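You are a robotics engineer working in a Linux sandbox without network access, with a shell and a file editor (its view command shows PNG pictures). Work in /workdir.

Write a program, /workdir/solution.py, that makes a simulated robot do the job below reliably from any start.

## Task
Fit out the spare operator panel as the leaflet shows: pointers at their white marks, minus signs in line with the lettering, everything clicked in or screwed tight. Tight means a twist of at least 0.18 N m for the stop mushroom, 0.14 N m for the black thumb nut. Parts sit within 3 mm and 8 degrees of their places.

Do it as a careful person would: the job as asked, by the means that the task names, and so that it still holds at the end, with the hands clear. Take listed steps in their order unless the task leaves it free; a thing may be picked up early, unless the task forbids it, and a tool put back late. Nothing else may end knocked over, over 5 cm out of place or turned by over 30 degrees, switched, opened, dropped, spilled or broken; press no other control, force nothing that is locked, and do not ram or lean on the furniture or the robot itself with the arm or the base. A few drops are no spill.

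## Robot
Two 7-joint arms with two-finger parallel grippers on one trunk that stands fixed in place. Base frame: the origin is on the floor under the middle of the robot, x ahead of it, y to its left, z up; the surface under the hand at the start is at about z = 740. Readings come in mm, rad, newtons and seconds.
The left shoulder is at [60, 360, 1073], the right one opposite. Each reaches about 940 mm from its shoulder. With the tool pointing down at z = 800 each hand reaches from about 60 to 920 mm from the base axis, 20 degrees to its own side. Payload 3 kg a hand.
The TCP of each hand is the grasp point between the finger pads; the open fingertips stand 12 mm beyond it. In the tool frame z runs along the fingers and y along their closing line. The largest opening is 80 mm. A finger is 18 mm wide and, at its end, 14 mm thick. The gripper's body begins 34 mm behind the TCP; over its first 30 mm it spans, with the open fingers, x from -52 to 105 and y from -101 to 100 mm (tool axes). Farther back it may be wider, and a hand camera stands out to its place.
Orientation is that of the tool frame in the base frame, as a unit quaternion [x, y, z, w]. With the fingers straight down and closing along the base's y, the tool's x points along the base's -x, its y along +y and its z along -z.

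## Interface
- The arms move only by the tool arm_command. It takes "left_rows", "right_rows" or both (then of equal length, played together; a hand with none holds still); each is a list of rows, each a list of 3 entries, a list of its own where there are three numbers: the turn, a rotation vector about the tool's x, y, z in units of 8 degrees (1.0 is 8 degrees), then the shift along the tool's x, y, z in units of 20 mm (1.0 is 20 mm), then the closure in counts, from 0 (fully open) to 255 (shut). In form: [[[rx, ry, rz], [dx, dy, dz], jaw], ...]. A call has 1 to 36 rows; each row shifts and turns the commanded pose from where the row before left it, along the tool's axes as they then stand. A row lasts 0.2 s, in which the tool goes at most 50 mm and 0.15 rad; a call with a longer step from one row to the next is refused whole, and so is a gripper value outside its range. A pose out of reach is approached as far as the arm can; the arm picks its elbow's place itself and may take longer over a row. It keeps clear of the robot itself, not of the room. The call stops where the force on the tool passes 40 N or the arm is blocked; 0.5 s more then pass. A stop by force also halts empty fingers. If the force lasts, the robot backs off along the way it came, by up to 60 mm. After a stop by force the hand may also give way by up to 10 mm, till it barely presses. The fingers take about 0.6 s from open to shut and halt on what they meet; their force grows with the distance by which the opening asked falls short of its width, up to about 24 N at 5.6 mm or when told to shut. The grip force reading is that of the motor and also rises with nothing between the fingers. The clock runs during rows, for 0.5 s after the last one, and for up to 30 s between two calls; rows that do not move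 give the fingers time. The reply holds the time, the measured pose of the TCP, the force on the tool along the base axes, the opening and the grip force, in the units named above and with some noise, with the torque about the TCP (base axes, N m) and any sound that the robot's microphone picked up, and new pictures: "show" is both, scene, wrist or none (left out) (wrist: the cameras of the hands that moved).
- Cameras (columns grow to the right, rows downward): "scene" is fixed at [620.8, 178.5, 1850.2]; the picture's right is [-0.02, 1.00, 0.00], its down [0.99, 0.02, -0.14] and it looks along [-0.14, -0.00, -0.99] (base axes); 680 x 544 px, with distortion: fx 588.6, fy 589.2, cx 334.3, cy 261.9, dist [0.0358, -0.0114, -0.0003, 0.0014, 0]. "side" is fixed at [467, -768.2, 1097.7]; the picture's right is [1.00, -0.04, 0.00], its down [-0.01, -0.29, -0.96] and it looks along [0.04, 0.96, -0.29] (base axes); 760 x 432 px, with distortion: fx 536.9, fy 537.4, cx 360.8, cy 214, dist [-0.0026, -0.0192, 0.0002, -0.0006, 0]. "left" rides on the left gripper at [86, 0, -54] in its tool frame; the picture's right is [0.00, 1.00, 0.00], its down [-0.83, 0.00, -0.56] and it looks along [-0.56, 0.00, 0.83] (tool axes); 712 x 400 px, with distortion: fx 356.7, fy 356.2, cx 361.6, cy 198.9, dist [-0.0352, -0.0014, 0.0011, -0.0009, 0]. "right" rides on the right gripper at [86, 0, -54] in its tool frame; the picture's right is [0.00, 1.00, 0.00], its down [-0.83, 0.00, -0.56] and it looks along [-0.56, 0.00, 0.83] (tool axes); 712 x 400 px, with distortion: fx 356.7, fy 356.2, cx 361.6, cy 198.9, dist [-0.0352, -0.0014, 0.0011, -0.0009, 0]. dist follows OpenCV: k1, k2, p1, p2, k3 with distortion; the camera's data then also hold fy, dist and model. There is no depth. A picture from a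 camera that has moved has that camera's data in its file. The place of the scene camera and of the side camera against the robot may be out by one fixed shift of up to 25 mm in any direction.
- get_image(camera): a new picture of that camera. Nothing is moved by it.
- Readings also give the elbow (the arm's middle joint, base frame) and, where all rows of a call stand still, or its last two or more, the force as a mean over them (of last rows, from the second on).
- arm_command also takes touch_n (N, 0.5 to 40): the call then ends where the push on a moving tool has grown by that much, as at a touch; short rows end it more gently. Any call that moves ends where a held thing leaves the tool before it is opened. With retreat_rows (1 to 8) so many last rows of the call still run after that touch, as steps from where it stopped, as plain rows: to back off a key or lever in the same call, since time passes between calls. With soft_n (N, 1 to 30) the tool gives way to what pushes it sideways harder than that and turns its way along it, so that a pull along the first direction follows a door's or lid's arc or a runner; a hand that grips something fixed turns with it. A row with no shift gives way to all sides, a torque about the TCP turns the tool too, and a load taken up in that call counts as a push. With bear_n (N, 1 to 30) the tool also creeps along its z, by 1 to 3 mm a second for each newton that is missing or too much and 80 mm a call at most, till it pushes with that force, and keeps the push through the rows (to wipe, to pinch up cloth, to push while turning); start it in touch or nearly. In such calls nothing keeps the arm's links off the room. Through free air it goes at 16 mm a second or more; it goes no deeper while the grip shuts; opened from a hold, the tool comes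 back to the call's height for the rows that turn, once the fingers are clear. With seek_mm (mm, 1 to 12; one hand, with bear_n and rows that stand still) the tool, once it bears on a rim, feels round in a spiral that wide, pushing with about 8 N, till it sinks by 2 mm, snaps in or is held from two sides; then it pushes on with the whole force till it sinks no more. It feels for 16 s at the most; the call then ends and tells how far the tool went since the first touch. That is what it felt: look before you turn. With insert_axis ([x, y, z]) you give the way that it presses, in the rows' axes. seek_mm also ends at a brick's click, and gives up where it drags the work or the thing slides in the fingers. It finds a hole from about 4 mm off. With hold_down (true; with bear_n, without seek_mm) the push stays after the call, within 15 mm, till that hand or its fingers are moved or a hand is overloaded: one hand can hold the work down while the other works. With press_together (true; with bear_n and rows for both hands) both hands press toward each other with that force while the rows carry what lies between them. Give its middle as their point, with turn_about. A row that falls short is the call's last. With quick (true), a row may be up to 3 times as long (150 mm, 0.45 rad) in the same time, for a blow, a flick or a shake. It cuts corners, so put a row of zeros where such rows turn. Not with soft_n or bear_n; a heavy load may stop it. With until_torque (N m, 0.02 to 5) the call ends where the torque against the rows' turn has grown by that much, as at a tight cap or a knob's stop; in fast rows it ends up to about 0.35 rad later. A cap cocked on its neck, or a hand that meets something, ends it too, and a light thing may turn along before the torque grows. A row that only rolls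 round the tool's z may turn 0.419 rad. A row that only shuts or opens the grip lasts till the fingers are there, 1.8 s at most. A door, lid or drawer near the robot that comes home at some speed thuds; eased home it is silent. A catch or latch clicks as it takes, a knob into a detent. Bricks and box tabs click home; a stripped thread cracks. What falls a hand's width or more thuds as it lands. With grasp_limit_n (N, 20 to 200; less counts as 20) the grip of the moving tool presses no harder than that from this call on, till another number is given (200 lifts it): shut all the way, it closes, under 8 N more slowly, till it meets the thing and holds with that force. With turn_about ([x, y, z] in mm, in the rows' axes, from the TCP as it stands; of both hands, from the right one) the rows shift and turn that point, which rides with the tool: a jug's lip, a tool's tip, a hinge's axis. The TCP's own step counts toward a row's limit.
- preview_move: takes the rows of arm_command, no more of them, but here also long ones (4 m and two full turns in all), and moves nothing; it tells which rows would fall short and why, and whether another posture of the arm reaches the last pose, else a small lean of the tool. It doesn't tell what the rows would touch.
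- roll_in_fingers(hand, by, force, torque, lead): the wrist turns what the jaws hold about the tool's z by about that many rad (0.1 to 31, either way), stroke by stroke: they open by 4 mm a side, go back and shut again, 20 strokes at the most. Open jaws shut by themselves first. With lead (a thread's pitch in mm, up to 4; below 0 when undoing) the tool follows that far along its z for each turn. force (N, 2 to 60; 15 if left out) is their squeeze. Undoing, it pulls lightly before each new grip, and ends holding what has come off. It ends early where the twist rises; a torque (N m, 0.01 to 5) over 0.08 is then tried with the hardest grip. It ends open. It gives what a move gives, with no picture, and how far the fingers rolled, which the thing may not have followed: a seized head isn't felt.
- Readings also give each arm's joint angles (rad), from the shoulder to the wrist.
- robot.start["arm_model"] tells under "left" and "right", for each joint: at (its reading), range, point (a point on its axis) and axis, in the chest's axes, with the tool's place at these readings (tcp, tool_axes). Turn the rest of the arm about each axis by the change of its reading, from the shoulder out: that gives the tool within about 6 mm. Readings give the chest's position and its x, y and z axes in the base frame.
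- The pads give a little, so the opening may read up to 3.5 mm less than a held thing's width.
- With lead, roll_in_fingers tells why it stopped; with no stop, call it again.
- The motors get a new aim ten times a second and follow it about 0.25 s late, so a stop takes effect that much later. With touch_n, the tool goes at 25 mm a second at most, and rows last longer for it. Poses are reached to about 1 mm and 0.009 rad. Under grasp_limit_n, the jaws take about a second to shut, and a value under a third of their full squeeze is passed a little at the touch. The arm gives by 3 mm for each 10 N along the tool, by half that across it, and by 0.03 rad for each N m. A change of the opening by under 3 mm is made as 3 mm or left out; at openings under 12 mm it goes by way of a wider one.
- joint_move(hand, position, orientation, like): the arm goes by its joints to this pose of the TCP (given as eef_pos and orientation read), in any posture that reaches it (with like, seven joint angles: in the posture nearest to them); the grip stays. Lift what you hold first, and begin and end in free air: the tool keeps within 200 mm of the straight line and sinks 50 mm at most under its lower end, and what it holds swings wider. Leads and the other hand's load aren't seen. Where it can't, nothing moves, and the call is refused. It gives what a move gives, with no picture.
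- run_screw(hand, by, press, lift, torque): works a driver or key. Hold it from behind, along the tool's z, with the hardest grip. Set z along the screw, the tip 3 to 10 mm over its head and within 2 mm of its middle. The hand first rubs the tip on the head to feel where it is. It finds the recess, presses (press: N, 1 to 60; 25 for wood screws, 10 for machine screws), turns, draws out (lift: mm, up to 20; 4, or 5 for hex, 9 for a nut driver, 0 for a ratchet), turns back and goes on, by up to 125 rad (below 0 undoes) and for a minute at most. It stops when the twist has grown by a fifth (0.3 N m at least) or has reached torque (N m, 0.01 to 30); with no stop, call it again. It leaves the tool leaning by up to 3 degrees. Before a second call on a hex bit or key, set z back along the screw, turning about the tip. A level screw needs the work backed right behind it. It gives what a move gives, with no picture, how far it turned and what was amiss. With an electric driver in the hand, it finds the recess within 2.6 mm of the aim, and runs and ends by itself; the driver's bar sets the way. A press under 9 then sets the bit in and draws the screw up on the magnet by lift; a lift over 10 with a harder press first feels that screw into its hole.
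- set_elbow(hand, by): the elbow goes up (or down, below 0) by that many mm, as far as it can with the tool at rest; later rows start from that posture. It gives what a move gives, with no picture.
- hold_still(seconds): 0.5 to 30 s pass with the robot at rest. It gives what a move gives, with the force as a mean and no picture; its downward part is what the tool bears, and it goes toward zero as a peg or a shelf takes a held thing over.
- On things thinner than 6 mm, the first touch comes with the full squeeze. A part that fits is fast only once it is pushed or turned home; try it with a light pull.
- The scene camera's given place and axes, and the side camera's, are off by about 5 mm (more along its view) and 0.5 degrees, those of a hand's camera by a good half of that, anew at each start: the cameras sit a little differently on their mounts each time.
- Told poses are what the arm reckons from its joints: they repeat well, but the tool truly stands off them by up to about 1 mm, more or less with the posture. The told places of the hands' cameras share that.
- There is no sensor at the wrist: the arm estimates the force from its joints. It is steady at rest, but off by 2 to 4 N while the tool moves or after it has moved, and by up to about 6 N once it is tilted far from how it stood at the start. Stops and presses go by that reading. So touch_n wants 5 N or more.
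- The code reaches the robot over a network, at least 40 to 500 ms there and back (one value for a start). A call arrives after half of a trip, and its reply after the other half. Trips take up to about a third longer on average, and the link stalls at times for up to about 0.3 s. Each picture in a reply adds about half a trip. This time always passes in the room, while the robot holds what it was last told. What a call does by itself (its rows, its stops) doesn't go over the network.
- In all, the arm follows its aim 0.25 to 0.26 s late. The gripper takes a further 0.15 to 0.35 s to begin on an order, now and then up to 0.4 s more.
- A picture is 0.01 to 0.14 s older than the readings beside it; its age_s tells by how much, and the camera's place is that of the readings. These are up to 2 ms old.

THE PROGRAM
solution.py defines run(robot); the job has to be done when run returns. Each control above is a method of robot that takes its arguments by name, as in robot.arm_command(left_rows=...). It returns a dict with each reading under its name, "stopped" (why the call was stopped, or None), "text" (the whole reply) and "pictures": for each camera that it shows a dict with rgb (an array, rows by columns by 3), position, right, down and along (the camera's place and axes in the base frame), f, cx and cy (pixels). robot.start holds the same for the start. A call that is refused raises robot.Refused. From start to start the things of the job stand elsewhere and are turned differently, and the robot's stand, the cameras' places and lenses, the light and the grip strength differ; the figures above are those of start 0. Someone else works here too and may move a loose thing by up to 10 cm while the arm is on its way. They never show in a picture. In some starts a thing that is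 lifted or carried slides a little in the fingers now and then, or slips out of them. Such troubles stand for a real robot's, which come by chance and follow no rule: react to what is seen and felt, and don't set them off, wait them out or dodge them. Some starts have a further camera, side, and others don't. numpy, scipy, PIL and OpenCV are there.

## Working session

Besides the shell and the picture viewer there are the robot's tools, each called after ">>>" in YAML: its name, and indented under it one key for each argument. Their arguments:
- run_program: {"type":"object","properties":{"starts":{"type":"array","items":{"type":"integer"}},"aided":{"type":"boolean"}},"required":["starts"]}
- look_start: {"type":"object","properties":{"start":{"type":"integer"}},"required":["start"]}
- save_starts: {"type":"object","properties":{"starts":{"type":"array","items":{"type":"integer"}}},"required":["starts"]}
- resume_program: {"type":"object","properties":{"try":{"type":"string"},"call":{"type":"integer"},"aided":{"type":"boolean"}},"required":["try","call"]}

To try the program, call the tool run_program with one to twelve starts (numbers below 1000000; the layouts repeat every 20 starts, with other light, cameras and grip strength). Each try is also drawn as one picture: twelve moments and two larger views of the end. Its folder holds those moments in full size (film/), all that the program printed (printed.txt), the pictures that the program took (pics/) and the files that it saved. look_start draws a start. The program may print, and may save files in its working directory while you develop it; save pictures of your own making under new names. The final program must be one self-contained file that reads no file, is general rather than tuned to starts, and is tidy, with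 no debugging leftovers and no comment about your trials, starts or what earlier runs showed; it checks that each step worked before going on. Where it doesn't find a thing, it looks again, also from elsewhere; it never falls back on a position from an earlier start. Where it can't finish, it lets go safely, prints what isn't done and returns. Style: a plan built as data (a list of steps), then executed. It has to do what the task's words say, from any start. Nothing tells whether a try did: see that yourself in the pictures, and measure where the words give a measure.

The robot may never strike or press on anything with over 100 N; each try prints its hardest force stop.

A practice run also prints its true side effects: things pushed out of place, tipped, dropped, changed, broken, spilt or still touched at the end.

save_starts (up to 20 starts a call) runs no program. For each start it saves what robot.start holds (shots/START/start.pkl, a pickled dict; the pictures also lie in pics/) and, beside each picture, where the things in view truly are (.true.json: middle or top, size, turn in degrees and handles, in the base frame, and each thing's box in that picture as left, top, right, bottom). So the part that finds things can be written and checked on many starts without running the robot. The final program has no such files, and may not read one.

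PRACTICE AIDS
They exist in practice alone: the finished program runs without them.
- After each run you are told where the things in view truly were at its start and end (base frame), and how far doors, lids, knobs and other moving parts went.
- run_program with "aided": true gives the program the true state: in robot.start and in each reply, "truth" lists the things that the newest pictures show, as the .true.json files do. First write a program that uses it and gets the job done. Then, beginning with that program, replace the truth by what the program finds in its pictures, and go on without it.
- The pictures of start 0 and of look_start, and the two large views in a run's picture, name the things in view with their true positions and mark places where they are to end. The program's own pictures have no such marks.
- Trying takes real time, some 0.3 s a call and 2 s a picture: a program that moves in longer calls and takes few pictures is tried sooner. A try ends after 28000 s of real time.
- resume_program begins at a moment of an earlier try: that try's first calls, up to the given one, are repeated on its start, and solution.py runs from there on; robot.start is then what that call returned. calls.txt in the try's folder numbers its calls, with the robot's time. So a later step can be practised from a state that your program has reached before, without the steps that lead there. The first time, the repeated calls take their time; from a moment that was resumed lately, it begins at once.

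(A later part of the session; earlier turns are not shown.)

```bash
cd /workdir/dev; sed -n 1,250p src/70_job.py
```

```text
# ---------------------------------------------------------------- the job

CRUISE, CARRY = 80, 50  # the TCP's least height for moves across, empty and with a part
# Views of the panel: place along it, swivel of the hand, distance, pitch. The last three are spares.
PANEL_VIEWS = [(0, 0, 260, -28), (90, 0, 200, 0), (-80, 0, 200, 0), (-30, -70, 190, 0), (30, -140, 190, 0),
               (30, 75, 190, 0), (0, 35, 230, -10), (0, -35, 230, -10), (0, -100, 230, 0)]
# Views of one side of the table: x, y, yaw, pitch.
SURVEY = [(100, 250, 0, -15), (-160, 250, 0, -25), (-130, 60, 0, -20), (60, 430, 0, -15)]
SEARCH = [(0, 60, 0, -10), (110, 40, 60, 0), (-90, 200, -90, -10), (120, 260, 90, -10), (-200, 430, 30, -15), (130, 500, 0, 0)]


class Job:
    def __init__(self, robot):
        self.arms = [Arm(robot, side) for side in ("left", "right")]
        self.room = Room()
        self.astray = set()  # names of parts that may lie any way up
        self.mirages = []    # sightings that came to nothing
        self.active = None   # the arm that is over the work
        self.move = None     # the transfer under way

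    @property
    def todo(self):
        return [step for step in PLAN if step.home not in self.room.fitted]

    # ------------------------------------------------------------ getting about

    def travel(self, arm, p, R):
        """Take the hand to a pose and feel its way down. One arm at a time is over the work."""
        if self.active not in (None, arm):
            self.park(self.active)
        self.active = arm
        if not arm.is_at(np.r_[p[:2], arm.p[2]], R, 6, 12):
            self.cross(arm, p, R)
        if not arm.is_at(p, R, 2, 1) and not arm.feel(p, R, 25, 15, 5):
            raise Trouble("the hand didn't get down to its place")

    def cross(self, arm, p, R):
        """Go up and across to above a pose, at a height where the hand is clear of everything."""
        for height in range(CARRY if arm.hold else CRUISE, 261, 10):
            start, end = np.r_[arm.p[:2], max(height, arm.p[2])], np.r_[p[:2], max(height, p[2])]
            if all(self.room.clearance(*pose) > 6 for pose in arm.way(end, R, start, step=25)):
                break
        for pose in (start, arm.R), (end, R):
            if not arm.is_at(*pose, 2, 1) and (stop := arm.move(*pose)):
                raise Trouble("the part slipped out of the fingers" if "left the tool" in stop else "the hand was stopped on its way")
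        if arm.is_wound() or not arm.is_at(end, R, 8, 4):
            for _ in range(3):
                if min(self.room.clearance(*pose) for pose in arm.chain.sweep(arm.joints, end, R)) < 25:
                    end = end + 50 * UP
                    arm.rise(50)
            arm.repose(end, R)
        if not arm.is_at(np.r_[p[:2], arm.p[2]], R, 8, 4):
            raise Trouble(f"the {arm.side} arm didn't reach its place")

    def park(self, arm):
        self.active = None
        with suppress(Trouble):
            self.travel(arm, *arm.calibration.local(np.array([350, 540 * arm.sign, 1070]), tool_axes(30 * arm.sign)))
        self.active = None

    def view_of(self, arm, target, distance, yaw, pitch):
        """Look at a point from as near to that direction as the arm gets."""
        poses = [looking_at(np.array(target, float), distance, yaw, pitch + extra) for extra in range(0, 31, 5)]
        arm.open_to(80)
        with suppress(Trouble):
            self.travel(arm, *next((pose for pose in poses if arm.margin(*pose) > 0.1), poses[0]))
        return arm.look()

    # ------------------------------------------------------------ looking

    def measure_panel(self):
        """Views of the holes from several sides tell each arm the panel's pose and how its camera sits."""
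        for arm in self.arms:
            self.park(arm)
        for arm, y in zip(self.arms * 2, (30, -30, 250, -250)):
            score, middle, yaw = find_panel(self.view_of(arm, (0, y, 0), 420, 0, -18))
            if score > 0.38:
                break
        else:
            raise Stuck("the panel wasn't found")
        rough = Calibration(np.zeros(6), ROUGH_PANEL + middle, yaw)
        for each in sorted(self.arms, key=lambda each: each is not arm):
            each.adopt(rough)
            views, misfit = [], np.inf
            for along, swivel, distance, pitch in PANEL_VIEWS:
                target = np.array([-5, along * each.sign, 0])
                views.append(self.view_of(each, target, distance, each.bearing(target) + swivel * each.sign, pitch))
                if len(views) >= 6:
                    calibration, misfit = calibrate(views, rough)
                    if misfit < 0.35:
                        break
            else:
                raise Stuck(f"the {each.side} arm couldn't measure the panel")
            note("calibrated", each.side, calibration.origin, "%.2f %.2f" % (calibration.yaw, misfit), len(views))  # dev
            each.adopt(calibration)

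    def spot(self, view, heed=None):
        """Read a view: its scene, and what may be parts that are still to be fitted."""
        scene = Scene(view, self.room.fitted, heed)
        seen = [part for name in dict.fromkeys(step.name for step in self.todo) for part in scene.find(name, name in self.astray)]
        return scene, [part for part in seen if self.room.holds(part)]

    def take_stock(self, view):
        """Add what a view from afar shows to the known loose parts."""
        scene, seen = self.spot(view)
        seen = [part for part in seen if not any(part.name == other.name and overlap(part, other) for other in self.mirages)]
        self.room.loose = distinct(seen + self.room.loose, [step.name for step in self.todo])
        return scene

    def survey(self, stations, until=None):
        """Look over the table; with until, only till a part of that name is known."""
        scenes = []
        for arm, (x, y, yaw, pitch) in product(sorted(self.arms, key=lambda arm: arm is not self.active), stations):
            if any(part.name == until for part in self.room.loose):
                break
            note("   survey", arm.side, x, y, until) if until else None  # dev
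            scenes.append(self.take_stock(self.view_of(arm, (x, y * arm.sign, TABLE), 410, yaw * arm.sign, pitch)))
        return scenes

    def nearest(self, step):
        """The loose part for a step; looks again, and from elsewhere, if none is known."""
        for search, stations in enumerate((SURVEY, SEARCH, SURVEY + SEARCH)):
            if search == 1:
                self.astray.add(step.name)
            if search == 2:
                self.mirages.clear()
            self.survey(stations, step.name)
            parts = [part for part in self.room.loose if part.name == step.name]
            if parts:
                return min(parts, key=lambda part: np.linalg.norm(part.p - step.home.p) - 9 * part.level - 500 * part.match)
        raise Stuck(f"no {step.name} was found")

    def examine(self, part):
        """Tell which way up a part lies, and on what, from slanting views from three sides."""
        arm = min(self.arms, key=lambda arm: arm.across(part.middle) - 100 * (arm is self.active))
        views = [self.view_of(arm, part.middle, 180 - part.level, arm.bearing(part.p) + swivel, 5) for swivel in (-75, 0, 75)]
        for view in views: keep("oblique", arm, view, part)  # dev
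        scenes = [Scene(view, self.room.fitted, part.middle[:2]) for view in views]
        guesses = [resting(part.name, part.middle[:2], turn([0, tilt, 0]), part.level) for tilt in part.kind.tilts]
        guesses += [step.loosely for step in self.todo if step.name == part.name and overlap(part, step.home)]
        ways = [located(scenes, guess) for guess in guesses]
        most = max(1, *(seen.score for seen, _ in ways))
        ways.sort(key=lambda way: -way[1] - 0.5 * way[0].score / most)
        ways += [propped(scenes, seen) for seen, _ in ways[:3] if ways[0][1] < 1.5]  # dev
        note("   examine", ["%.0f z%.0f %.2f %.2f" % (s.tilt, s.middle[2], a, s.score / most) for s, a in ways], ways[0][0].middle, against_truth(arm, ways[0][0]))  # dev
        ways = ways[:len(guesses)]  # dev
        seen, agreement = ways[0]
        if agreement < 1.5:
            leaning, better = max((propped(scenes, seen) for seen, _ in ways[:3]), key=lambda way: way[1])
            seen, agreement = (leaning, better) if better > agreement + 0.2 else ways[0]
        self.room.loose.remove(part)
        if agreement < 1.1:
            self.mirages.append(part)
        else:
            self.room.loose.append(replace(seen, proof=EXAMINED))

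    def sight(self, arm, part):
        """Look at a part from close by: the part as it lies, or None if it isn't there as thought."""
        view = arm.look()
        scene, seen = self.spot(view, part.middle[:2])
        seen = distinct([new for new in seen if view.shows(new.points, 12).all()])
        known = [next((new for new in seen if new.name == other.name and overlap(new, other)), other)
                 for other in self.room.loose if other is not part and not scene.lacks(other)]
        here, agreement = located([scene], part)
        keep("sight", arm, view, here)  # dev
        note("   sight", here.middle, "tilt %.0f agreement %.2f match %.2f n %d" % (here.tilt, agreement, here.match, len(known) + 1), against_truth(arm, here))  # dev
        if agreement < part.proof:
            here.proof = DOUBTFUL
        if here.match > 0.35:
            known.append(here)
        else:
            self.mirages.append(part)
        for new in seen:
            if not any(in_line(view, new, other) for other in known + self.room.fitted):
                known.append(new)
        self.room.loose = known
        return here if here in known and agreement >= part.proof else None

    def agreement(self, view, part):
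        """Fit a part to a close view: the part as seen, and how well its edges and colours agree, up to 2."""
        seen, share = measured([view], part)
        match = Scene(view, self.room.fitted, part.p[:2]).placed(seen, 1).match
        note("   agree", seen.p - part.p, "turn %.1f share %.2f match %.2f" % (turn_of(seen.R @ part.R.T)[2], share, match), against_truth(self.active, seen))  # dev
        return seen, share + match if np.linalg.norm(seen.p - part.p) < 4 else 0

    # ------------------------------------------------------------ taking

    def size_up(self, step):
        """Find the part, choose a move and go over it, till a close look bears the choice out."""
        part = None
        for _ in range(9):
            checked = part is not None
            part = part or self.nearest(step)
            if part.proof == DOUBTFUL:
                part = self.examine(part)
                continue
            self.move = checked and choose(self.room, [self.active], part, step) or choose(self.room, self.arms, part, step)
            if self.move is None:
                note("   no way", part.middle, part.tilt, part.match)  # dev
                if part.proof == EXAMINED:
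                    self.room.loose.remove(part)
                    self.mirages.append(part)
                    raise Trouble(f"there is no way to take the {part.name}")
                part.proof = DOUBTFUL
                continue
            arm, grasp = self.move.arm, self.move.grasp
            note("  move", arm.side, part.middle, "cost %.1f yaw %.0f pitch %.0f w %.0f doubt %.1f -> %s pitch %.0f" % (self.move.cost, heading(grasp.R[:, 1]) - 90, -np.degrees(np.arcsin(grasp.R[2, 0])), grasp.width, grasp.doubt, self.move.place.goal.p, pitch_of(self.move.place.R)))  # dev
            back = grasp.R[:2, 2] * (CRUISE - grasp.p[2]) / grasp.R[2, 2]
            over = max((np.r_[grasp.p[:2] + share * back, CRUISE] for share in (1, 0.5, 0)),
                       key=lambda p: min(arm.margin(p, grasp.R), 0.15))
            if checked and arm is self.active and arm.is_at(over, grasp.R, 60, 25):
                return
            arm.open_to(grasp.width + PICK_PLAY + 20)
            self.travel(arm, over, grasp.R)
            part = self.sight(arm, part)
        raise Trouble(f"the {step.name} couldn't be made out")

    def take(self, move):
        """Grip the part, by one more look from just above it."""
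        arm, part, grasp = move.arm, move.part, move.grasp
        clear = UP * (lowest_tcp(grasp.R, part.points[:, 2].max() + 5) - grasp.p[2])
        arm.open_to(grasp.width + PICK_PLAY)
        self.travel(arm, grasp.p + clear, grasp.R)
        arm.set_fingers(grasp.width + PICK_PLAY)
        arm.settle(grasp.p + clear, grasp.R)
        view = arm.look()
        keep("near", arm, view, part)  # dev
        seen, agreement = self.agreement(view, part)
        if agreement < 0.7:
            raise Trouble(f"the {part.name} isn't where it was")
        motion = seen.R @ part.R.T
        p, R = seen.p + motion @ (grasp.p - part.p), motion @ grasp.R
        arm.settle(p + clear, R)
        if not arm.feel(p, R, 4, 9, 2.5):
            raise Trouble(f"the fingers met something on their way to the {part.name}")
        arm.set_fingers(0)
        note("   grip", arm.p - p, "w %.1f of %.1f" % (arm.opening, grasp.width), arm.force, arm.squeeze)  # dev
        if not (part.kind.width if grasp.askew else grasp.width) - 3.5 < arm.opening < grasp.width + 1.5:
            arm.release(grasp.width + PICK_PLAY)
            raise Trouble(f"the {part.name} wasn't gripped as meant")
        self.room.loose.remove(part)
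        centred = seen.p + arm.R[:, 1] * ((arm.p - p) @ arm.R[:, 1])
        arm.hold, arm.grip = Part(part.name, (centred - arm.p) @ arm.R, arm.R.T @ seen.R), arm.opening

    def check_grip(self, arm):
        if arm.opening < 0.5 * arm.grip:
            raise Trouble(f"the {arm.hold.name} slipped out of the fingers")

    def check_hold(self, arm):
        """Make sure that the part is still in the fingers, and see where it lies in them now."""
```

```bash
cd /workdir/dev; sed -n 250,500p src/70_job.py; cat x_sab.py
```

```text
        """Make sure that the part is still in the fingers, and see where it lies in them now."""
        self.check_grip(arm)
        view, held = arm.look(), arm.held
        leeway = np.c_[np.array([3 * held.R[:, 2], 1.5 * arm.R[:, 1]]), np.zeros((2, 3))]
        seen, share = fit_edges([view], held, leeway, (12, 8, 6, 4, 3, 2, 2, 1.5))
        keep("hold", arm, view, held)  # dev
        note("   hold", (seen.middle - held.middle) @ arm.R, "share %.2f w %.1f" % (share, arm.opening), against_truth(arm, held, arm.R))  # dev
        held = seen if share > 0.4 else held
        if held.name == "knob" and held.tilt < 10 and (yaw := pointer_heading(view, held.p)) is not None:
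            turned = wrapped(yaw - heading(held.R[:, 0]))
            held.R = yawed(turned if abs(turned) > 3.5 else 0) @ held.R
        arm.hold = Part(held.name, (held.p - arm.p) @ arm.R, arm.R.T @ held.R)

    # ------------------------------------------------------------ putting down

    def bring(self, arm, goals, above):
        """Carry the held part to so far above the best of its goals; gives the place."""
        for look in (True, False):
            place = Planner(self.room, arm, None).place(Grasp(arm.p, arm.R, arm.grip), arm.held, goals)[1]
            if place is None:
                raise Trouble(f"the {arm.hold.name} can't be put down as it is held")
            hover = place.p + UP * (above - place.short)
            self.travel(arm, hover, place.R)
            arm.settle(hover, place.R)
            if look:
                self.check_hold(arm)
                goals = [place.goal]
        return place

    def let_go(self, arm):
        for _ in range(2):
            if arm.force[2] > 4:
                arm.rise(arm.force[2] / STIFFNESS - 0.5)
        arm.release(arm.opening + 1 + RELEASE_PLAY)

    def set_down(self, arm, goals):
        place = self.bring(arm, goals, 8)
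        arm.feel(place.p - UP * 2.5, place.R, 1.5, 7, 4.5)
        note("   down", arm.p - place.p, arm.force, "short %.1f" % place.short)  # dev
        self.let_go(arm)
        arm.move(arm.p - arm.R[:, 2] * 30 * (pitch_of(arm.R) > 45) + UP * 4, step=10)
        part = replace(place.goal, score=1, match=1)
        self.room.loose.append(part if part.settled else replace(part, proof=DOUBTFUL))
        self.astray.add(part.name)

    def insert(self, arm, step):
        """Bring the held part into its hole or onto its post, feeling for it where it meets the rim."""
        place = self.bring(arm, spun(step.home), step.mouth - step.seat + 8)
        entered = min(step.rest + 3, (step.rest + step.mouth) / 2)
        arm.feel(place.p + UP * max(step.rest - step.seat - place.short - 0.7, -0.7), place.R, 2.5, 8, entered - step.rest + 0.7)
        note("   in", arm.p - place.p, arm.force, "underside %.1f short %.1f" % (arm.held.p[2], place.short))  # dev
        for _ in range(2):
            self.check_grip(arm)
            if arm.held.p[2] > entered + place.short and not arm.clicked:
                arm.seek()
                note("   seek", arm.p - place.p, arm.force, arm.reply["stopped"][25:70] if arm.reply["stopped"] else None)  # dev
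        if arm.held.p[2] > entered + place.short and not arm.clicked:
            raise Trouble(f"the {step.name} didn't go in")
        return place

    def lay(self, arm, step):
        self.insert(arm, step)
        self.let_go(arm)

    def click(self, arm, step):
        """Push the part in till it snaps: first as it is held, then from above with the shut fingers."""
        arm.clicked = False
        place = self.insert(arm, step)
        for force in (step.effort, step.effort + 5):
            if not arm.clicked:
                arm.push(force, place.p[2])
                note("   push", arm.p - place.p, arm.force, arm.clicked)  # dev
        self.let_go(arm)
        if not arm.clicked:
            self.press(arm, step)
        if not arm.clicked:
            self.take_back(step, step.loosely, "didn't click")

    def press(self, arm, step):
        top, planner = step.home.p + UP * (step.home.kind.height + 12), Planner(self.room, arm, None)
        R = min((tool_axes(yaw) for yaw in range(0, 360, 15)), key=lambda R: planner.cost(top, R, 0, top[2] - 12, np.inf))
        arm.rise(top[2] + 20 - arm.p[2])
        self.travel(arm, top + UP * 20, R)
        arm.set_fingers(0)
        arm.settle(top + UP * 20, R)
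        arm.feel(top, R, 2.5, 8, 4)
        for force in (step.effort + 4, step.effort + 10):
            if not arm.clicked:
                arm.push(force, top[2])
                note("   press", arm.p - top, arm.force, arm.clicked)  # dev
        arm.rise(35)

    def screw(self, arm, step):
        """Turn the part down its thread, a turn at a time, till it is tight."""
        self.lay(arm, step)
        xy, thread, rolled = (arm.p[:2] + step.xy) / 2, (step.rest - step.seat) / step.lead * 2 * np.pi, 0

        def turn_by(angle, **options):
            underside = np.interp(rolled, (0, thread), (step.rest, step.seat))
            arm.settle(np.r_[xy, underside + step.home.kind.grip], turn(swing(arm.R[:, 2], -UP)) @ arm.R)
            return arm.roll(angle, lead=np.sign(angle) * step.lead, **options)

        for _ in range(int(thread / 6.3) + 5):
            angle, tight = turn_by(6.3, torque=step.effort)
            rolled += angle
            if tight and rolled > thread - 7:
                return
            if tight:
                break
        for rolled in np.arange(min(rolled, thread), -1, -6.3):
            turn_by(-6.3, torque=2 * step.effort)
        arm.release(step.home.kind.width + PICK_PLAY)
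        self.take_back(step, step.loosely, "didn't run down its thread")

    # ------------------------------------------------------------ checking and mending

    def check_home(self, step, view):
        """Make sure that a part sits in its place, turned as it should be; looks from elsewhere if in doubt."""
        arm, home = self.active, step.home
        keep("home", arm, view, home)  # dev
        seen, agreement = self.agreement(view, home)
        for swivel in (50, -50):
            if agreement < 0.6:
                view = self.view_of(arm, home.middle, 170, arm.bearing(home.p) + swivel, 0)
                seen, agreement = self.agreement(view, home)
        if agreement < 0.3:
            raise Trouble(f"the {step.name} isn't in its place")
        if home.kind.period == 180:
            scene = Scene(view, self.room.fitted, home.p[:2])
            seen = max((seen, replace(seen, R=yawed(90) @ seen.R)), key=lambda part: scene.placed(part, 1).score)
        if abs(wrapped(heading(seen.R[:, 0]) - step.yaw, home.kind.period or 360)) > (45 if home.kind.square else 5.5):
            self.take_back(step, seen, "is turned the wrong way")

    def take_back(self, step, part, fault):
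        """Pull a part that sits wrongly off its place, so that it is put aside and fitted anew."""
        self.room.fitted = [other for other in self.room.fitted if other is not step.home]
        self.room.loose.append(part)
        self.move = Planner(self.room, self.active, part).onward(part, step, 30)
        if self.move:
            self.take(self.move)
            self.active.rise(16, step=2)
        raise Trouble(f"the {step.name} {fault}")

    def recover(self, step, trouble):
        """After trouble: mind where it was met, and put the part aside if it is held, else look for it anew."""
        print(f"Trying again: {trouble}.")
        note("TROUBLE", trouble)  # dev
        arm, move, self.move = self.active, self.move, None
        self.astray.add(step.name)
        self.room.fitted = [other for other in self.room.fitted if other is not step.home]
        if move is None:
            return
        move.arm.troubled += [(move.grasp.p, move.grasp.R), (move.place.p, move.place.R)]
        taken = move.part not in self.room.loose
        for attempt in range(4):
            if arm.hold is None or not arm.holds_on():
                break
            if attempt == 3:
                raise Stuck(f"the {step.name} couldn't be put aside")
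            with suppress(Trouble):
                return self.set_down(arm, self.room.rests(arm, move.part))
        self.room.loose = [part for part in self.room.loose if part is not move.part]
        self.take_stock(self.view_of(arm, (*arm.p[:2], TABLE), 330, arm.bearing(arm.p), -20))
        if taken:  # it may have dropped into its place
            self.room.loose.append(replace(step.loosely, score=1, match=1, proof=DOUBTFUL))

    # ------------------------------------------------------------ the steps

    def fit(self, step):
        """Move the step's part on till it is seated and seen to be home."""
        for _ in range(6):
            self.size_up(step)
            arm = self.move.arm
            self.take(self.move)
            if self.move.seats:
                {"click": self.click, "lay": self.lay, "screw": self.screw}[step.means](arm, step)
                arm.rise(CRUISE - arm.p[2])
                self.check_home(step, arm.look())
                self.room.fitted.append(step.home)
                return
            self.set_down(arm, [self.move.place.goal])
        raise Trouble(f"the {step.name} couldn't be stood upright")

    def see_to(self, step):
        for _ in range(10):
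            note("STEP", step.name, step.xy, "attempt", _, "t", max(arm.reply["time"] for arm in self.arms))  # dev
            try:
                return self.fit(step)
            except Trouble as trouble:
                self.recover(step, trouble)
        raise Stuck(f"the {step.name} couldn't be fitted")

    def look_over(self):
        """Check once more each part that no other covers."""
        view = None
        for step in sorted({step.xy: step for step in PLAN}.values(), key=lambda step: step.xy[1]):
            if view is None or not view.shows(step.home.points, 50).all():
                view = self.view_of(self.active, step.home.middle + [0, 40, 0], 210, 0, -20)
            note("LOOK", step.name)  # dev
            try:
                self.check_home(step, view)
            except Trouble as trouble:
                self.recover(step, trouble)
                self.see_to(step)
                view = None

    def carry_out(self):
        self.measure_panel()
        for scene in self.survey(SURVEY):
            self.room.map_back(scene)
        note("survey", len(self.room.loose), "parts")  # dev
        for step in PLAN:
            self.see_to(step)
        self.look_over()

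    def stand_down(self):
        """Lower anything that is still held till it rests, let go and take the hand clear."""
        arm = self.active
        if arm and arm.hold:
            arm.feel(np.r_[arm.p[:2], lowest_tcp(arm.R, TABLE)], arm.R, 5, 8, 1)
            self.let_go(arm)
        if arm:
            self.park(arm)


def run(robot):
    job = Job(robot)
    try:
        job.carry_out()
    except (Stuck, robot.Refused) as reason:
        print(f"Stopped: {reason}.")
    job.stand_down()
    print("Not done: " + ", ".join(step.name for step in job.todo) if job.todo else "The panel is fitted out.")


class Clumsy(Arm):
    """Test arm: lets go of what it carries at a random row."""
    fuse = None
    def play(self, rows, **options):
        if self.hold is None or self.fuse is None or options or len(rows) < 1 or not any(np.any(r[1]) for r in rows) or np.linalg.norm(rows[0][1]) < 0.6:
            return super().play(rows, **options)
        if self.fuse >= len(rows):
            self.fuse -= len(rows)
            return super().play(rows)
        k, self.fuse = self.fuse, None
        wide = int(255 * (1 - min(self.grip + 14, 80) / 80))
        rest = (rows[k:] + self.still(3))[:3]
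        super().play(rows[:k] + [[r[0], r[1], wide] for r in rest] + [[[0, 0, 0], [0, 0, 0], wide]] * 3 + self.still(3))
        note("   SABOTAGE", self.hold.name, self.p)
        self.reply["stopped"] = "the held thing left the tool"
        return self.reply["stopped"]


class Test(Job):
    def take(self, move):
        super().take(move)
        if self.due and (move.seats or self.rng.random() < 0.3):
            self.due = False
            rows = 2 + np.linalg.norm((move.place.p - move.grasp.p)[:2]) / 45
            move.arm.fuse = int(rows * self.rng.uniform(0.3, 1.15))


def run(robot):
    job = Test(robot); job.rng = np.random.default_rng(int(robot.start["left_eef_pos"][0] * 10))
    job.arms = [Clumsy(robot, side) for side in ("left", "right")]
    job.measure_panel()
    for scene in job.survey(SURVEY):
        job.room.map_back(scene)
    for step in PLAN:
        job.due = job.rng.random() < (0.3 if "lens" in step.name else 0.5 if step.means == "click" else 0.8)
        for arm in job.arms: arm.fuse = None
        try:
            job.see_to(step)
        except Stuck as reason:
            print("STUCK", reason); note("STUCK", reason)
            job.stand_down()
    job.due = False
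    job.stand_down()
    print("Not done: " + ", ".join(step.name for step in job.todo) if job.todo else "The panel is fitted out.")
```

```bash
cd /workdir/runs/026_start215; wc -l log.txt; grep -n "STEP\|TROUBLE\|STUCK\|no way\|SABOT" log.txt | cut -c1-130 | head -120
```

```text
1072 log.txt
7:STEP green lens (58, 62) attempt 0 t 92.8
12:TROUBLE the fingers met something on their way to the green lens
13:STEP green lens (58, 62) attempt 1 t 128.4
20:TROUBLE the fingers met something on their way to the green lens
21:STEP green lens (58, 62) attempt 2 t 182.4
28:TROUBLE the fingers met something on their way to the green lens
29:STEP green lens (58, 62) attempt 3 t 234.7
35:TROUBLE the fingers met something on their way to the green lens
36:STEP green lens (58, 62) attempt 4 t 281.0
43:TROUBLE the fingers met something on their way to the green lens
44:STEP green lens (58, 62) attempt 5 t 342.7
55:TROUBLE the fingers met something on their way to the green lens
56:STEP green lens (58, 62) attempt 6 t 415.5
66:TROUBLE the fingers met something on their way to the green lens
68:STEP green lens (58, 62) attempt 7 t 484.4
83:TROUBLE the fingers met something on their way to the green lens
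84:STEP green lens (58, 62) attempt 8 t 584.5
105:STEP orange lens (58, 22) attempt 0 t 710.7
121:   SABOTAGE orange lens [58.4 21.7 60.3]
122:TROUBLE the part slipped out of the fingers
123:STEP orange lens (58, 22) attempt 1 t 797.8
130:TROUBLE the fingers met something on their way to the orange lens
131:STEP orange lens (58, 22) attempt 2 t 840.3
138:TROUBLE the fingers met something on their way to the orange lens
140:STEP orange lens (58, 22) attempt 3 t 888.3
173:STEP red lens (58, -18) attempt 0 t 1068.1
179:TROUBLE the fingers met something on their way to the red lens
181:STEP red lens (58, -18) attempt 1 t 1107.9
194:TROUBLE the fingers met something on their way to the red lens
196:STEP red lens (58, -18) attempt 2 t 1165.6
213:TROUBLE the fingers met something on their way to the red lens
215:STEP red lens (58, -18) attempt 3 t 1224.0
230:TROUBLE the fingers met something on their way to the red lens
231:STEP red lens (58, -18) attempt 4 t 1282.1
250:TROUBLE the fingers met something on their way to the red lens
251:STEP red lens (58, -18) attempt 5 t 1338.3
271:TROUBLE the fingers met something on their way to the red lens
272:STEP red lens (58, -18) attempt 6 t 1395.6
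285:TROUBLE the fingers met something on their way to the red lens
287:STEP red lens (58, -18) attempt 7 t 1463.2
305:TROUBLE the fingers met something on their way to the red lens
306:STEP red lens (58, -18) attempt 8 t 1516.8
322:TROUBLE the fingers met something on their way to the red lens
324:STEP red lens (58, -18) attempt 9 t 1579.3
339:TROUBLE the fingers met something on their way to the red lens
340:STUCK the red lens couldn't be fitted
341:STEP green button (-55, 135) attempt 0 t 1647.0
347:   SABOTAGE green button [-62.4 175.9  50.9]
348:TROUBLE the part slipped out of the fingers
349:STEP green button (-55, 135) attempt 1 t 1677.4
365:STEP red button (-55, 87) attempt 0 t 1763.2
380:STEP white button (-55, 39) attempt 0 t 1826.7
385:TROUBLE the white button isn't where it was
387:STEP white button (-55, 39) attempt 1 t 1848.0
394:   SABOTAGE white button [-106.    72.2   48.9]
395:TROUBLE the part slipped out of the fingers
396:STEP white button (-55, 39) attempt 2 t 1885.8
411:STEP blue button (-55, -9) attempt 0 t 1966.5
417:   SABOTAGE blue button [-54.1  -7.5  51.2]
418:TROUBLE the part slipped out of the fingers
419:STEP blue button (-55, -9) attempt 1 t 1996.3
432:STEP knob (4, 66) attempt 0 t 2061.8
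438:TROUBLE the knob wasn't gripped as meant
439:STEP knob (4, 66) attempt 1 t 2086.5
446:   SABOTAGE knob [-21.5 158.6  48.1]
447:TROUBLE the part slipped out of the fingers
448:STEP knob (4, 66) attempt 2 t 2129.2
455:TROUBLE the knob wasn't gripped as meant
456:STEP knob (4, 66) attempt 3 t 2171.3
464:TROUBLE the knob wasn't gripped as meant
465:STEP knob (4, 66) attempt 4 t 2205.8
482:STEP knob (4, 14) attempt 0 t 2272.8
490:TROUBLE the knob wasn't gripped as meant
491:STEP knob (4, 14) attempt 1 t 2310.9
498:TROUBLE the knob wasn't gripped as meant
499:STEP knob (4, 14) attempt 2 t 2348.0
507:TROUBLE the knob wasn't gripped as meant
509:STEP knob (4, 14) attempt 3 t 2398.8
516:TROUBLE the knob wasn't gripped as meant
517:STEP knob (4, 14) attempt 4 t 2439.4
524:TROUBLE the knob wasn't gripped as meant
525:STEP knob (4, 14) attempt 5 t 2485.2
532:TROUBLE the knob wasn't gripped as meant
533:STEP knob (4, 14) attempt 6 t 2527.1
545:STEP knob (4, -38) attempt 0 t 2586.6
560:STEP plus keycap (72, -112) attempt 0 t 2647.0
573:STEP plus keycap (42, -142) attempt 0 t 2698.4
584:STEP minus keycap (42, -82) attempt 0 t 2734.9
595:STEP minus keycap (12, -112) attempt 0 t 2772.2
608:STEP scale ring (-50, -112) attempt 0 t 2833.5
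615:   SABOTAGE scale ring [  44.6 -195.7   54.8]
616:TROUBLE the part slipped out of the fingers
617:STEP scale ring (-50, -112) attempt 1 t 2869.3
629:STEP stop collar (48, 126) attempt 0 t 2923.6
634:TROUBLE the fingers met something on their way to the stop collar
635:STEP stop collar (48, 126) attempt 1 t 2949.8
643:TROUBLE the fingers met something on their way to the stop collar
644:STEP stop collar (48, 126) attempt 2 t 2980.6
652:TROUBLE the fingers met something on their way to the stop collar
653:STEP stop collar (48, 126) attempt 3 t 3017.4
662:TROUBLE the fingers met something on their way to the stop collar
664:STEP stop collar (48, 126) attempt 4 t 3066.1
670:TROUBLE the fingers met something on their way to the stop collar
671:STEP stop collar (48, 126) attempt 5 t 3098.8
677:TROUBLE the fingers met something on their way to the stop collar
678:STEP stop collar (48, 126) attempt 6 t 3135.1
684:TROUBLE the fingers met something on their way to the stop collar
685:STEP stop collar (48, 126) attempt 7 t 3172.8
691:TROUBLE the fingers met something on their way to the stop collar
692:STEP stop collar (48, 126) attempt 8 t 3214.1
698:TROUBLE the fingers met something on their way to the stop collar
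699:STEP stop collar (48, 126) attempt 9 t 3253.8
705:TROUBLE the fingers met something on their way to the stop collar
706:STUCK the stop collar couldn't be fitted
707:STEP hand wheel (-50, -112) attempt 0 t 3297.5
714:TROUBLE the fingers met something on their way to the hand wheel
716:STEP hand wheel (-50, -112) attempt 1 t 3352.2
727:   no way [ 171.  -141.9  -41.1] 1.3536057930596106 0.9871004638385527
728:TROUBLE there is no way to take the hand wheel
729:STEP hand wheel (-50, -112) attempt 2 t 3386.1
```

```bash
cd /workdir; ls runs/026_start215 | head -20; ls dev
```

```text
calls.txt
film
film.png
kept.pkl
log.txt
pics
printed.txt
solution.py
__pycache__
a.py
base.py
build.sh
cal0.npy
cal0.py
crop.py
drops.py
dv.py
exp.py
fitshape.py
geo.py
inv0.pkl
inv1.pkl
inv10.pkl
inv11.pkl
inv12.pkl
inv13.pkl
inv14.pkl
inv15.pkl
inv16.pkl
inv17.pkl
inv18.pkl
inv19.pkl
inv2.pkl
inv3.pkl
inv4.pkl
inv5.pkl
inv6.pkl
inv7.pkl
inv8.pkl
inv9.pkl
lib.py
mont.py
p1.py
panel0.py
panels.npy
src
sub.py
t_a.py
t_att.py
t_col.py
t_find.py
t_ik.py
t_knob.py
t_knob2.py
t_knob3.py
t_none.py
t_plan.py
t_tip.py
vis.py
x_data.py
x_drift.py
x_drop.py
x_few.py
x_keys.py
x_sab.py
```

```bash
cd /workdir/runs/026_start215; sed -n 1,105p log.txt | cut -c1-230
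```

```text
   reposed [ -1.7  -8.5 103.2] [ 0.1  0.8  0.5  1.4 -0.5  1.  -1. ] [ 0.4  0.8  0.1  1.4 -0.1  1.  -1.2]
calibrated left [724.3  50.1 780.6] 0.18 0.15 6
   reposed [-372.2  491.2  289.2] [ 0.2 -0.8 -0.7  2.7 -0.5  1.3  0.4] [-0.3 -0.7 -0.2  2.7 -0.2  1.1  0.1]
   reposed [ 16.  -34.1 103. ] [ 0.2  1.   0.6  1.  -0.5  1.2 -2.3] [ 0.5  1.   0.1  1.1 -0.1  1.1 -2.4]
   reposed [-19.5 -15.  103.4] [ 0.9  0.9 -0.5  1.2  0.5  1.1  1.1] [ 0.5  0.9  0.1  1.2 -0.1  1.1  1.4]
calibrated right [725.3  52.  783.9] -0.07 0.13 6
STEP green lens (58, 62) attempt 0 t 92.8
  move left [128.  430.  -34.8] cost 10.7 yaw 15 pitch 5 w 22 doubt 0.0 -> [-309.9  -34.9  -33.9] pitch 5
   sight [129.6 432.2 -34.8] tilt 94 agreement 1.58 match 0.90 n 19 | true-est [-0.6 -0.2 -0.2] dyaw 10.4 tilt 94
  move left [129.6 432.2 -34.8] cost 10.5 yaw 14 pitch 5 w 22 doubt 0.0 -> [-310.1  -34.6  -33.9] pitch 5
   agree [0.  0.3 0. ] turn -0.9 share 0.68 match 0.90 | true-est [-0.7 -0.3 -0.2] dyaw 11.2 tilt 94
TROUBLE the fingers met something on their way to the green lens
STEP green lens (58, 62) attempt 1 t 128.4
   examine ['94 z-35 1.35 1.00', '0 z-32 0.74 0.54', '180 z-32 0.51 0.23', '100 z-36 1.50 0.98', '10 z-38 1.25 0.81', '174 z-39 0.67 0.24'] [129.1 431.5 -34.8] | true-est [-0.1  0.5 -0.2] dyaw 12.7 tilt 94
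  move left [129.1 431.5 -34.8] cost 10.7 yaw -169 pitch -5 w 22 doubt 0.0 -> [-304.5  -38.2  -33.9] pitch 5
   reposed [123.9 430.   79.9] [-0.4  1.1  0.4  1.  -0.4  1.  -2.9] [-0.1  1.  -0.   1.   0.   1.  -3.1]
   sight [130.5 432.  -34.8] tilt 94 agreement 1.59 match 0.89 n 19 | true-est [-1.5  0.  -0.2] dyaw 9.6 tilt 94
  move left [130.5 432.  -34.8] cost 10.5 yaw -166 pitch -5 w 22 doubt 0.0 -> [-303.8  -38.4  -33.9] pitch 5
   agree [-0.7  0.5  0. ] turn -1.0 share 0.77 match 0.91 | true-est [-0.9 -0.2 -0.2] dyaw 10.7 tilt 94
TROUBLE the fingers met something on their way to the green lens
STEP green lens (58, 62) attempt 2 t 182.4
   reposed [122.3 378.   93.9] [ 0.3  1.2 -0.7  0.9  0.6  1.2  1.2] [-0.   1.  -0.1  1.  -0.   1.1  1.4]
   examine ['94 z-35 1.53 1.00', '0 z-32 0.76 0.58', '180 z-32 0.50 0.23'] [129.1 431.6 -34.8] | true-est [-0.1  0.4 -0.2] dyaw 10.6 tilt 94
  move left [129.1 431.6 -34.8] cost 12.5 yaw -242 pitch -10 w 29 doubt 1.5 -> [-253.2  113.6  -33.9] pitch 10
   sight [129.4 430.9 -34.8] tilt 94 agreement 1.55 match 0.89 n 19 | true-est [-0.4  1.1 -0.2] dyaw 10.7 tilt 94
  move left [129.4 430.9 -34.8] cost 12.4 yaw -242 pitch -10 w 29 doubt 1.5 -> [-253.2  113.6  -33.9] pitch 10
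   agree [0.2 0.5 0. ] turn -1.6 share 0.61 match 0.95 | true-est [-0.8  1.  -0.2] dyaw 12.3 tilt 94
TROUBLE the fingers met something on their way to the green lens
STEP green lens (58, 62) attempt 3 t 234.7
   examine ['94 z-35 1.58 1.00', '0 z-32 0.78 0.57', '180 z-32 0.46 0.22'] [129.8 431.5 -34.8] | true-est [-0.8  0.5 -0.2] dyaw 9.7 tilt 94
  move left [129.8 431.5 -34.8] cost 12.7 yaw 14 pitch 5 w 22 doubt 0.0 -> [-240.3   90.   -33.9] pitch 5
   sight [130.  432.9 -34.8] tilt 94 agreement 1.64 match 0.90 n 19 | true-est [-1.  -0.9 -0.2] dyaw 10.8 tilt 94
  move left [130.  432.9 -34.8] cost 12.6 yaw 13 pitch 5 w 22 doubt 0.0 -> [-240.4   89.8  -33.9] pitch 5
   agree [-0.2 -0.4  0. ] turn 0.2 share 0.64 match 0.89 | true-est [-0.8 -0.5 -0.2] dyaw 10.5 tilt 94
TROUBLE the fingers met something on their way to the green lens
STEP green lens (58, 62) attempt 4 t 281.0
   examine ['94 z-35 1.45 1.00', '0 z-32 0.76 0.61', '180 z-32 0.49 0.22', '97 z-34 1.39 0.99', '8 z-38 1.23 0.78', '177 z-38 0.64 0.21'] [129.3 431.2 -34.8] | true-est [-0.3  0.8 -0.2] dyaw 12.7 tilt 94
  move left [129.3 431.2 -34.8] cost 12.5 yaw -184 pitch -10 w 24 doubt 1.5 -> [-247.3   86.3  -33.9] pitch 10
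   reposed [110.3 432.9  79.9] [-0.6  1.   0.6  1.3 -0.6  0.9 -3.1] [-0.1  0.9 -0.   1.3  0.1  0.8 -3.4]
   sight [129.7 431.9 -34.8] tilt 94 agreement 1.69 match 0.92 n 19 | true-est [-0.7  0.1 -0.2] dyaw 10.3 tilt 94
  move left [129.7 431.9 -34.8] cost 12.5 yaw -166 pitch -5 w 22 doubt 0.0 -> [-310.1  -34.7  -33.9] pitch 5
   agree [0.5 0.5 0. ] turn 0.0 share 0.78 match 0.91 | true-est [-1.1 -0.4 -0.2] dyaw 10.3 tilt 94
TROUBLE the fingers met something on their way to the green lens
STEP green lens (58, 62) attempt 5 t 342.7
   reposed [ 76.8 423.4  93.7] [ 0.2  0.9 -0.5  1.4  0.5  0.9 -0.3] [-0.1  0.8 -0.1  1.4  0.1  0.9 -0. ]
   examine ['94 z-35 1.51 1.00', '0 z-32 0.72 0.54', '180 z-32 0.44 0.22'] [128.9 431.7 -34.8] | true-est [ 0.1  0.3 -0.2] dyaw 9.9 tilt 94
  move left [128.9 431.7 -34.8] cost 12.7 yaw -61 pitch 10 w 29 doubt 1.5 -> [-253.4  113.5  -33.9] pitch 10
   sight [129.  432.4 -34.8] tilt 94 agreement 1.65 match 0.84 n 19 | true-est [ 0.  -0.4 -0.2] dyaw 6.9 tilt 94
  move left [129.  432.4 -34.8] cost 12.1 yaw 32 pitch 5 w 24 doubt 1.5 -> [-259.5   89.8  -33.9] pitch 5
   sight [129.8 432.2 -34.8] tilt 94 agreement 1.60 match 0.89 n 19 | true-est [-0.8 -0.2 -0.2] dyaw 9.3 tilt 94
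  move left [129.8 432.2 -34.8] cost 12.6 yaw -60 pitch 10 w 29 doubt 1.5 -> [-253.5  113.5  -33.9] pitch 10
   sight [129.9 431.1 -34.8] tilt 94 agreement 1.66 match 0.84 n 19 | true-est [-0.9  0.9 -0.2] dyaw 5.2 tilt 94
  move left [129.9 431.1 -34.8] cost 12.0 yaw -71 pitch 15 w 29 doubt 0.0 -> [-260.5  109.2  -33.9] pitch 15
   agree [-0.3  0.5  0. ] turn -1.0 share 0.66 match 0.88 | true-est [-0.6  0.6 -0.2] dyaw 6.2 tilt 94
TROUBLE the fingers met something on their way to the green lens
STEP green lens (58, 62) attempt 6 t 415.5
   examine ['94 z-35 1.56 1.00', '0 z-32 0.73 0.56', '180 z-32 0.51 0.23'] [129.  431.6 -34.8] | true-est [-0.   0.4 -0.2] dyaw 11.7 tilt 94
  move left [129.  431.6 -34.8] cost 13.0 yaw 87 pitch 10 w 29 doubt 1.5 -> [-304.2   36.7  -33.9] pitch 10
   sight [129.  432.3 -34.8] tilt 94 agreement 1.74 match 0.84 n 19 | true-est [-0.  -0.3 -0.2] dyaw 13.9 tilt 94
  move left [129.  432.3 -34.8] cost 12.2 yaw -185 pitch -5 w 24 doubt 1.5 -> [-247.5   86.3  -33.9] pitch 5
   reposed [118.9 434.2  79.7] [-0.4  1.1  0.4  1.  -0.4  1.  -3.2] [-0.1  1.  -0.   1.1  0.1  1.  -3.4]
   sight [130.3 431.2 -34.8] tilt 94 agreement 1.66 match 0.91 n 19 | true-est [-1.3  0.8 -0.2] dyaw 12.7 tilt 94
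  move left [130.3 431.2 -34.8] cost 12.7 yaw -184 pitch -15 w 24 doubt 1.5 -> [-247.3   86.3  -33.9] pitch 15
   agree [0.9 0.5 0. ] turn 0.9 share 0.61 match 0.95 | true-est [-2.1  0.1 -0.2] dyaw 11.7 tilt 94
   STOPPED: stopped in row 8 (left hand): the force on the tool passed its limit at 40 N (the readings are from after the stop); the commanded [130.8 432.3 -27. ] [ 2.4 -0.4 -0.1]
TROUBLE the fingers met something on their way to the green lens
   reposed [ 71.3 423.7 186.6] [ 0.1  1.  -0.5  0.9  0.4  1.5 -0.2] [-0.1  0.9 -0.1  0.9  0.1  1.5 -0. ]
STEP green lens (58, 62) attempt 7 t 484.4
   examine ['94 z-35 1.49 1.00', '0 z-32 0.76 0.60', '180 z-32 0.51 0.23', '95 z-35 1.49 1.00', '5 z-38 1.22 0.80', '174 z-38 0.67 0.23'] [129.3 431.4 -34.8] | true-est [-0.3  0.6 -0.2] dyaw 10.2 tilt 94
  move left [129.3 431.4 -34.8] cost 13.2 yaw -166 pitch -25 w 22 doubt 0.5 -> [-260.1   90.3  -33.9] pitch 25
   reposed [ 83.8 419.7  79.8] [-0.5  0.8  0.4  1.6 -0.7  0.4 -2.6] [-0.1  0.7 -0.   1.7 -0.1  0.3 -3. ]
   sight [131.5 432.8 -34.8] tilt 94 agreement 1.65 match 0.88 n 19 | true-est [-2.5 -0.8 -0.2] dyaw 10.5 tilt 94
  move left [131.5 432.8 -34.8] cost 12.9 yaw -167 pitch -25 w 22 doubt 0.5 -> [-260.1   90.4  -33.9] pitch 25
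   agree [0.4 0.1 0. ] turn -1.2 share 0.77 match 0.97 | true-est [-3.  -0.6 -0.2] dyaw 11.7 tilt 94
   grip [-0.5 -0.7  0.9] w 20.9 of 22.0 [-0.4 -0.1  3.4] 32.7
   reposed [-246.9  102.4   49.9] [ 1.5  0.4 -0.9  2.6 -0.4  0.3 -1.3] [ 0.4  0.2  0.1  2.5 -1.1  0.5 -0.9]
   hold [-0.7  0.2 -0.4] share 0.45 w 20.9 | true-est [-2.9  0.  -2.9] dyaw 15.5 tilt 92
   down [-0.4 -0.2  0.1] [-0.8 -0.1  2. ] short 0.0
  move left [-250.   100.   -34.8] cost 5.8 yaw 43 pitch -40 w 22 doubt 0.0 -> [ -3. 143.   0.] pitch 54
   sight [-253.4   96.1  -34.8] tilt 94 agreement 1.63 match 0.88 n 19 | true-est [ 2.4  2.9 -0.2] dyaw 0.9 tilt 90
  move left [-253.4   96.1  -34.8] cost 5.6 yaw 46 pitch -40 w 22 doubt 0.0 -> [ -3. 143.   0.] pitch 54
   agree [0.6 0.  0. ] turn -0.2 share 0.73 match 0.88 | true-est [ 1.8  2.9 -0.2] dyaw 1.1 tilt 90
TROUBLE the fingers met something on their way to the green lens
STEP green lens (58, 62) attempt 8 t 584.5
   examine ['94 z-35 1.47 1.00', '0 z-32 0.95 0.73', '180 z-32 0.53 0.30', '87 z-35 1.57 1.05', '6 z-38 1.30 0.86', '177 z-37 0.71 0.29'] [-251.    98.9  -34.8] | true-est [ 0.   0.1 -0.2] dyaw -1.3 tilt 90
  move right [-251.    98.9  -34.8] cost 7.1 yaw -132 pitch 20 w 22 doubt 0.0 -> [  -9. -146.    0.] pitch 74
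   sight [-252.2   96.6  -34.8] tilt 94 agreement 1.65 match 0.84 n 19 | true-est [ 1.2  2.4 -0.2] dyaw -0.0 tilt 90
  move right [-252.2   96.6  -34.8] cost 6.2 yaw -133 pitch 20 w 22 doubt 0.0 -> [  -9. -146.    0.] pitch 74
   agree [-0.8  0.6  0. ] turn -2.6 share 0.65 match 0.89 | true-est [ 1.6  2.2 -0.2] dyaw 2.6 tilt 90
   grip [0.3 0.2 0.7] w 20.9 of 22.0 [-2.5  0.5  0.8] 33.0
   hold [-2.7  0.   0.8] share 0.52 w 20.9 | true-est [-2.4 -0.5 -0.1] dyaw -166.2 tilt 4
   down [ 0.   0.2 -0.3] [-2.1 -3.5  3.1] short 0.0
  move left [  -9. -146.   14.] cost 2.0 yaw 15 pitch -0 w 22 doubt 0.0 -> [ 58.   62.  -10.3] pitch 0
   sight [  -8.9 -145.6   14. ] tilt 0 agreement 1.75 match 0.97 n 19 | true-est [-0.1 -0.4 -0. ] dyaw -91.0 tilt 0
  move left [  -8.9 -145.6   14. ] cost 1.3 yaw 15 pitch -0 w 22 doubt 0.0 -> [ 58.   62.  -10.3] pitch 0
   agree [0.1 0.2 0. ] turn 0.0 share 0.69 match 0.96 | true-est [-0.2 -0.6 -0. ] dyaw -91.0 tilt 0
   grip [-0.3  0.1 -0. ] w 20.5 of 22.0 [ 0.8  1.4 -1.1] 32.4
   hold [ 0.  -0.6  0.6] share 0.87 w 20.9 | true-est [ 0.7 -0.6  0.3] dyaw -90.9 tilt 0
   in [0.4 0.2 2. ] [2.5 0.6 1.9] underside -8.3 short 0.0
   push [0.4 0.2 2. ] [-3.5  3.8 16.5] False
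   push [0.5 0.2 2. ] [-8.8  5.7 26.5] False
    heard: snap
   press [ 1.2 -0.8  5.1] [-13.    5.6  26.8] True
   agree [0.9 0.4 0. ] turn 0.0 share 0.88 match 0.91 | true-est [-0.9 -0.4  0.3] dyaw -91.0 tilt 0
STEP orange lens (58, 22) attempt 0 t 710.7
```

```bash
cd /workdir/runs/026_start215; sed -n 1,90p calls.txt | cut -c1-200
```

```text
1 2.2 s arm_command
2 4.9 s arm_command
3 8.2 s arm_command
4 9.2 s arm_command
5 9.2 s get_image
6 11.2 s arm_command
7 11.2 s get_image
8 13.3 s arm_command
9 13.3 s get_image
10 15.5 s arm_command
11 15.5 s get_image
12 17.9 s arm_command
13 19.6 s joint_move
14 19.6 s get_image
15 22.0 s arm_command
16 22.0 s get_image
17 28.2 s arm_command
18 28.3 s get_image
19 34.4 s arm_command
20 36.0 s joint_move
21 40.3 s arm_command
22 40.3 s get_image
23 42.3 s arm_command
24 42.4 s get_image
25 43.8 s arm_command
26 43.8 s get_image
27 46.3 s arm_command
28 46.4 s get_image
29 48.9 s arm_command
30 51.2 s joint_move
31 51.3 s get_image
32 57.3 s arm_command
33 59.0 s joint_move
34 59.0 s get_image
35 63.4 s arm_command
36 63.4 s get_image
37 66.5 s arm_command
38 66.6 s get_image
39 69.4 s arm_command
40 69.5 s get_image
41 73.5 s arm_command
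42 73.6 s get_image
43 77.3 s arm_command
44 79.0 s arm_command
45 82.6 s arm_command
46 82.6 s get_image
47 85.0 s arm_command
48 85.0 s get_image
49 87.2 s arm_command
50 87.3 s get_image
51 91.1 s arm_command
52 92.8 s arm_command
53 92.8 s get_image
54 106.5 s arm_command
55 106.5 s get_image
56 111.0 s arm_command
57 115.1 s arm_command
58 116.3 s arm_command
59 117.2 s arm_command
60 118.2 s arm_command
61 119.2 s arm_command
62 119.2 s get_image
63 120.3 s arm_command
64 121.3 s arm_command
65 122.2 s arm_command
66 124.5 s arm_command
67 125.4 s arm_command
68 127.1 s arm_command
69 128.4 s arm_command
70 128.5 s get_image
71 131.9 s arm_command
72 132.0 s get_image
73 134.6 s arm_command
74 134.6 s get_image
75 137.2 s arm_command
76 137.2 s get_image
77 156.4 s arm_command
78 157.8 s joint_move
79 157.9 s get_image
80 162.3 s arm_command
81 166.5 s arm_command
82 167.6 s arm_command
83 168.6 s arm_command
84 169.5 s arm_command
85 169.6 s get_image
86 170.7 s arm_command
87 171.7 s arm_command
88 172.6 s arm_command
89 174.8 s arm_command
90 175.7 s arm_command
```

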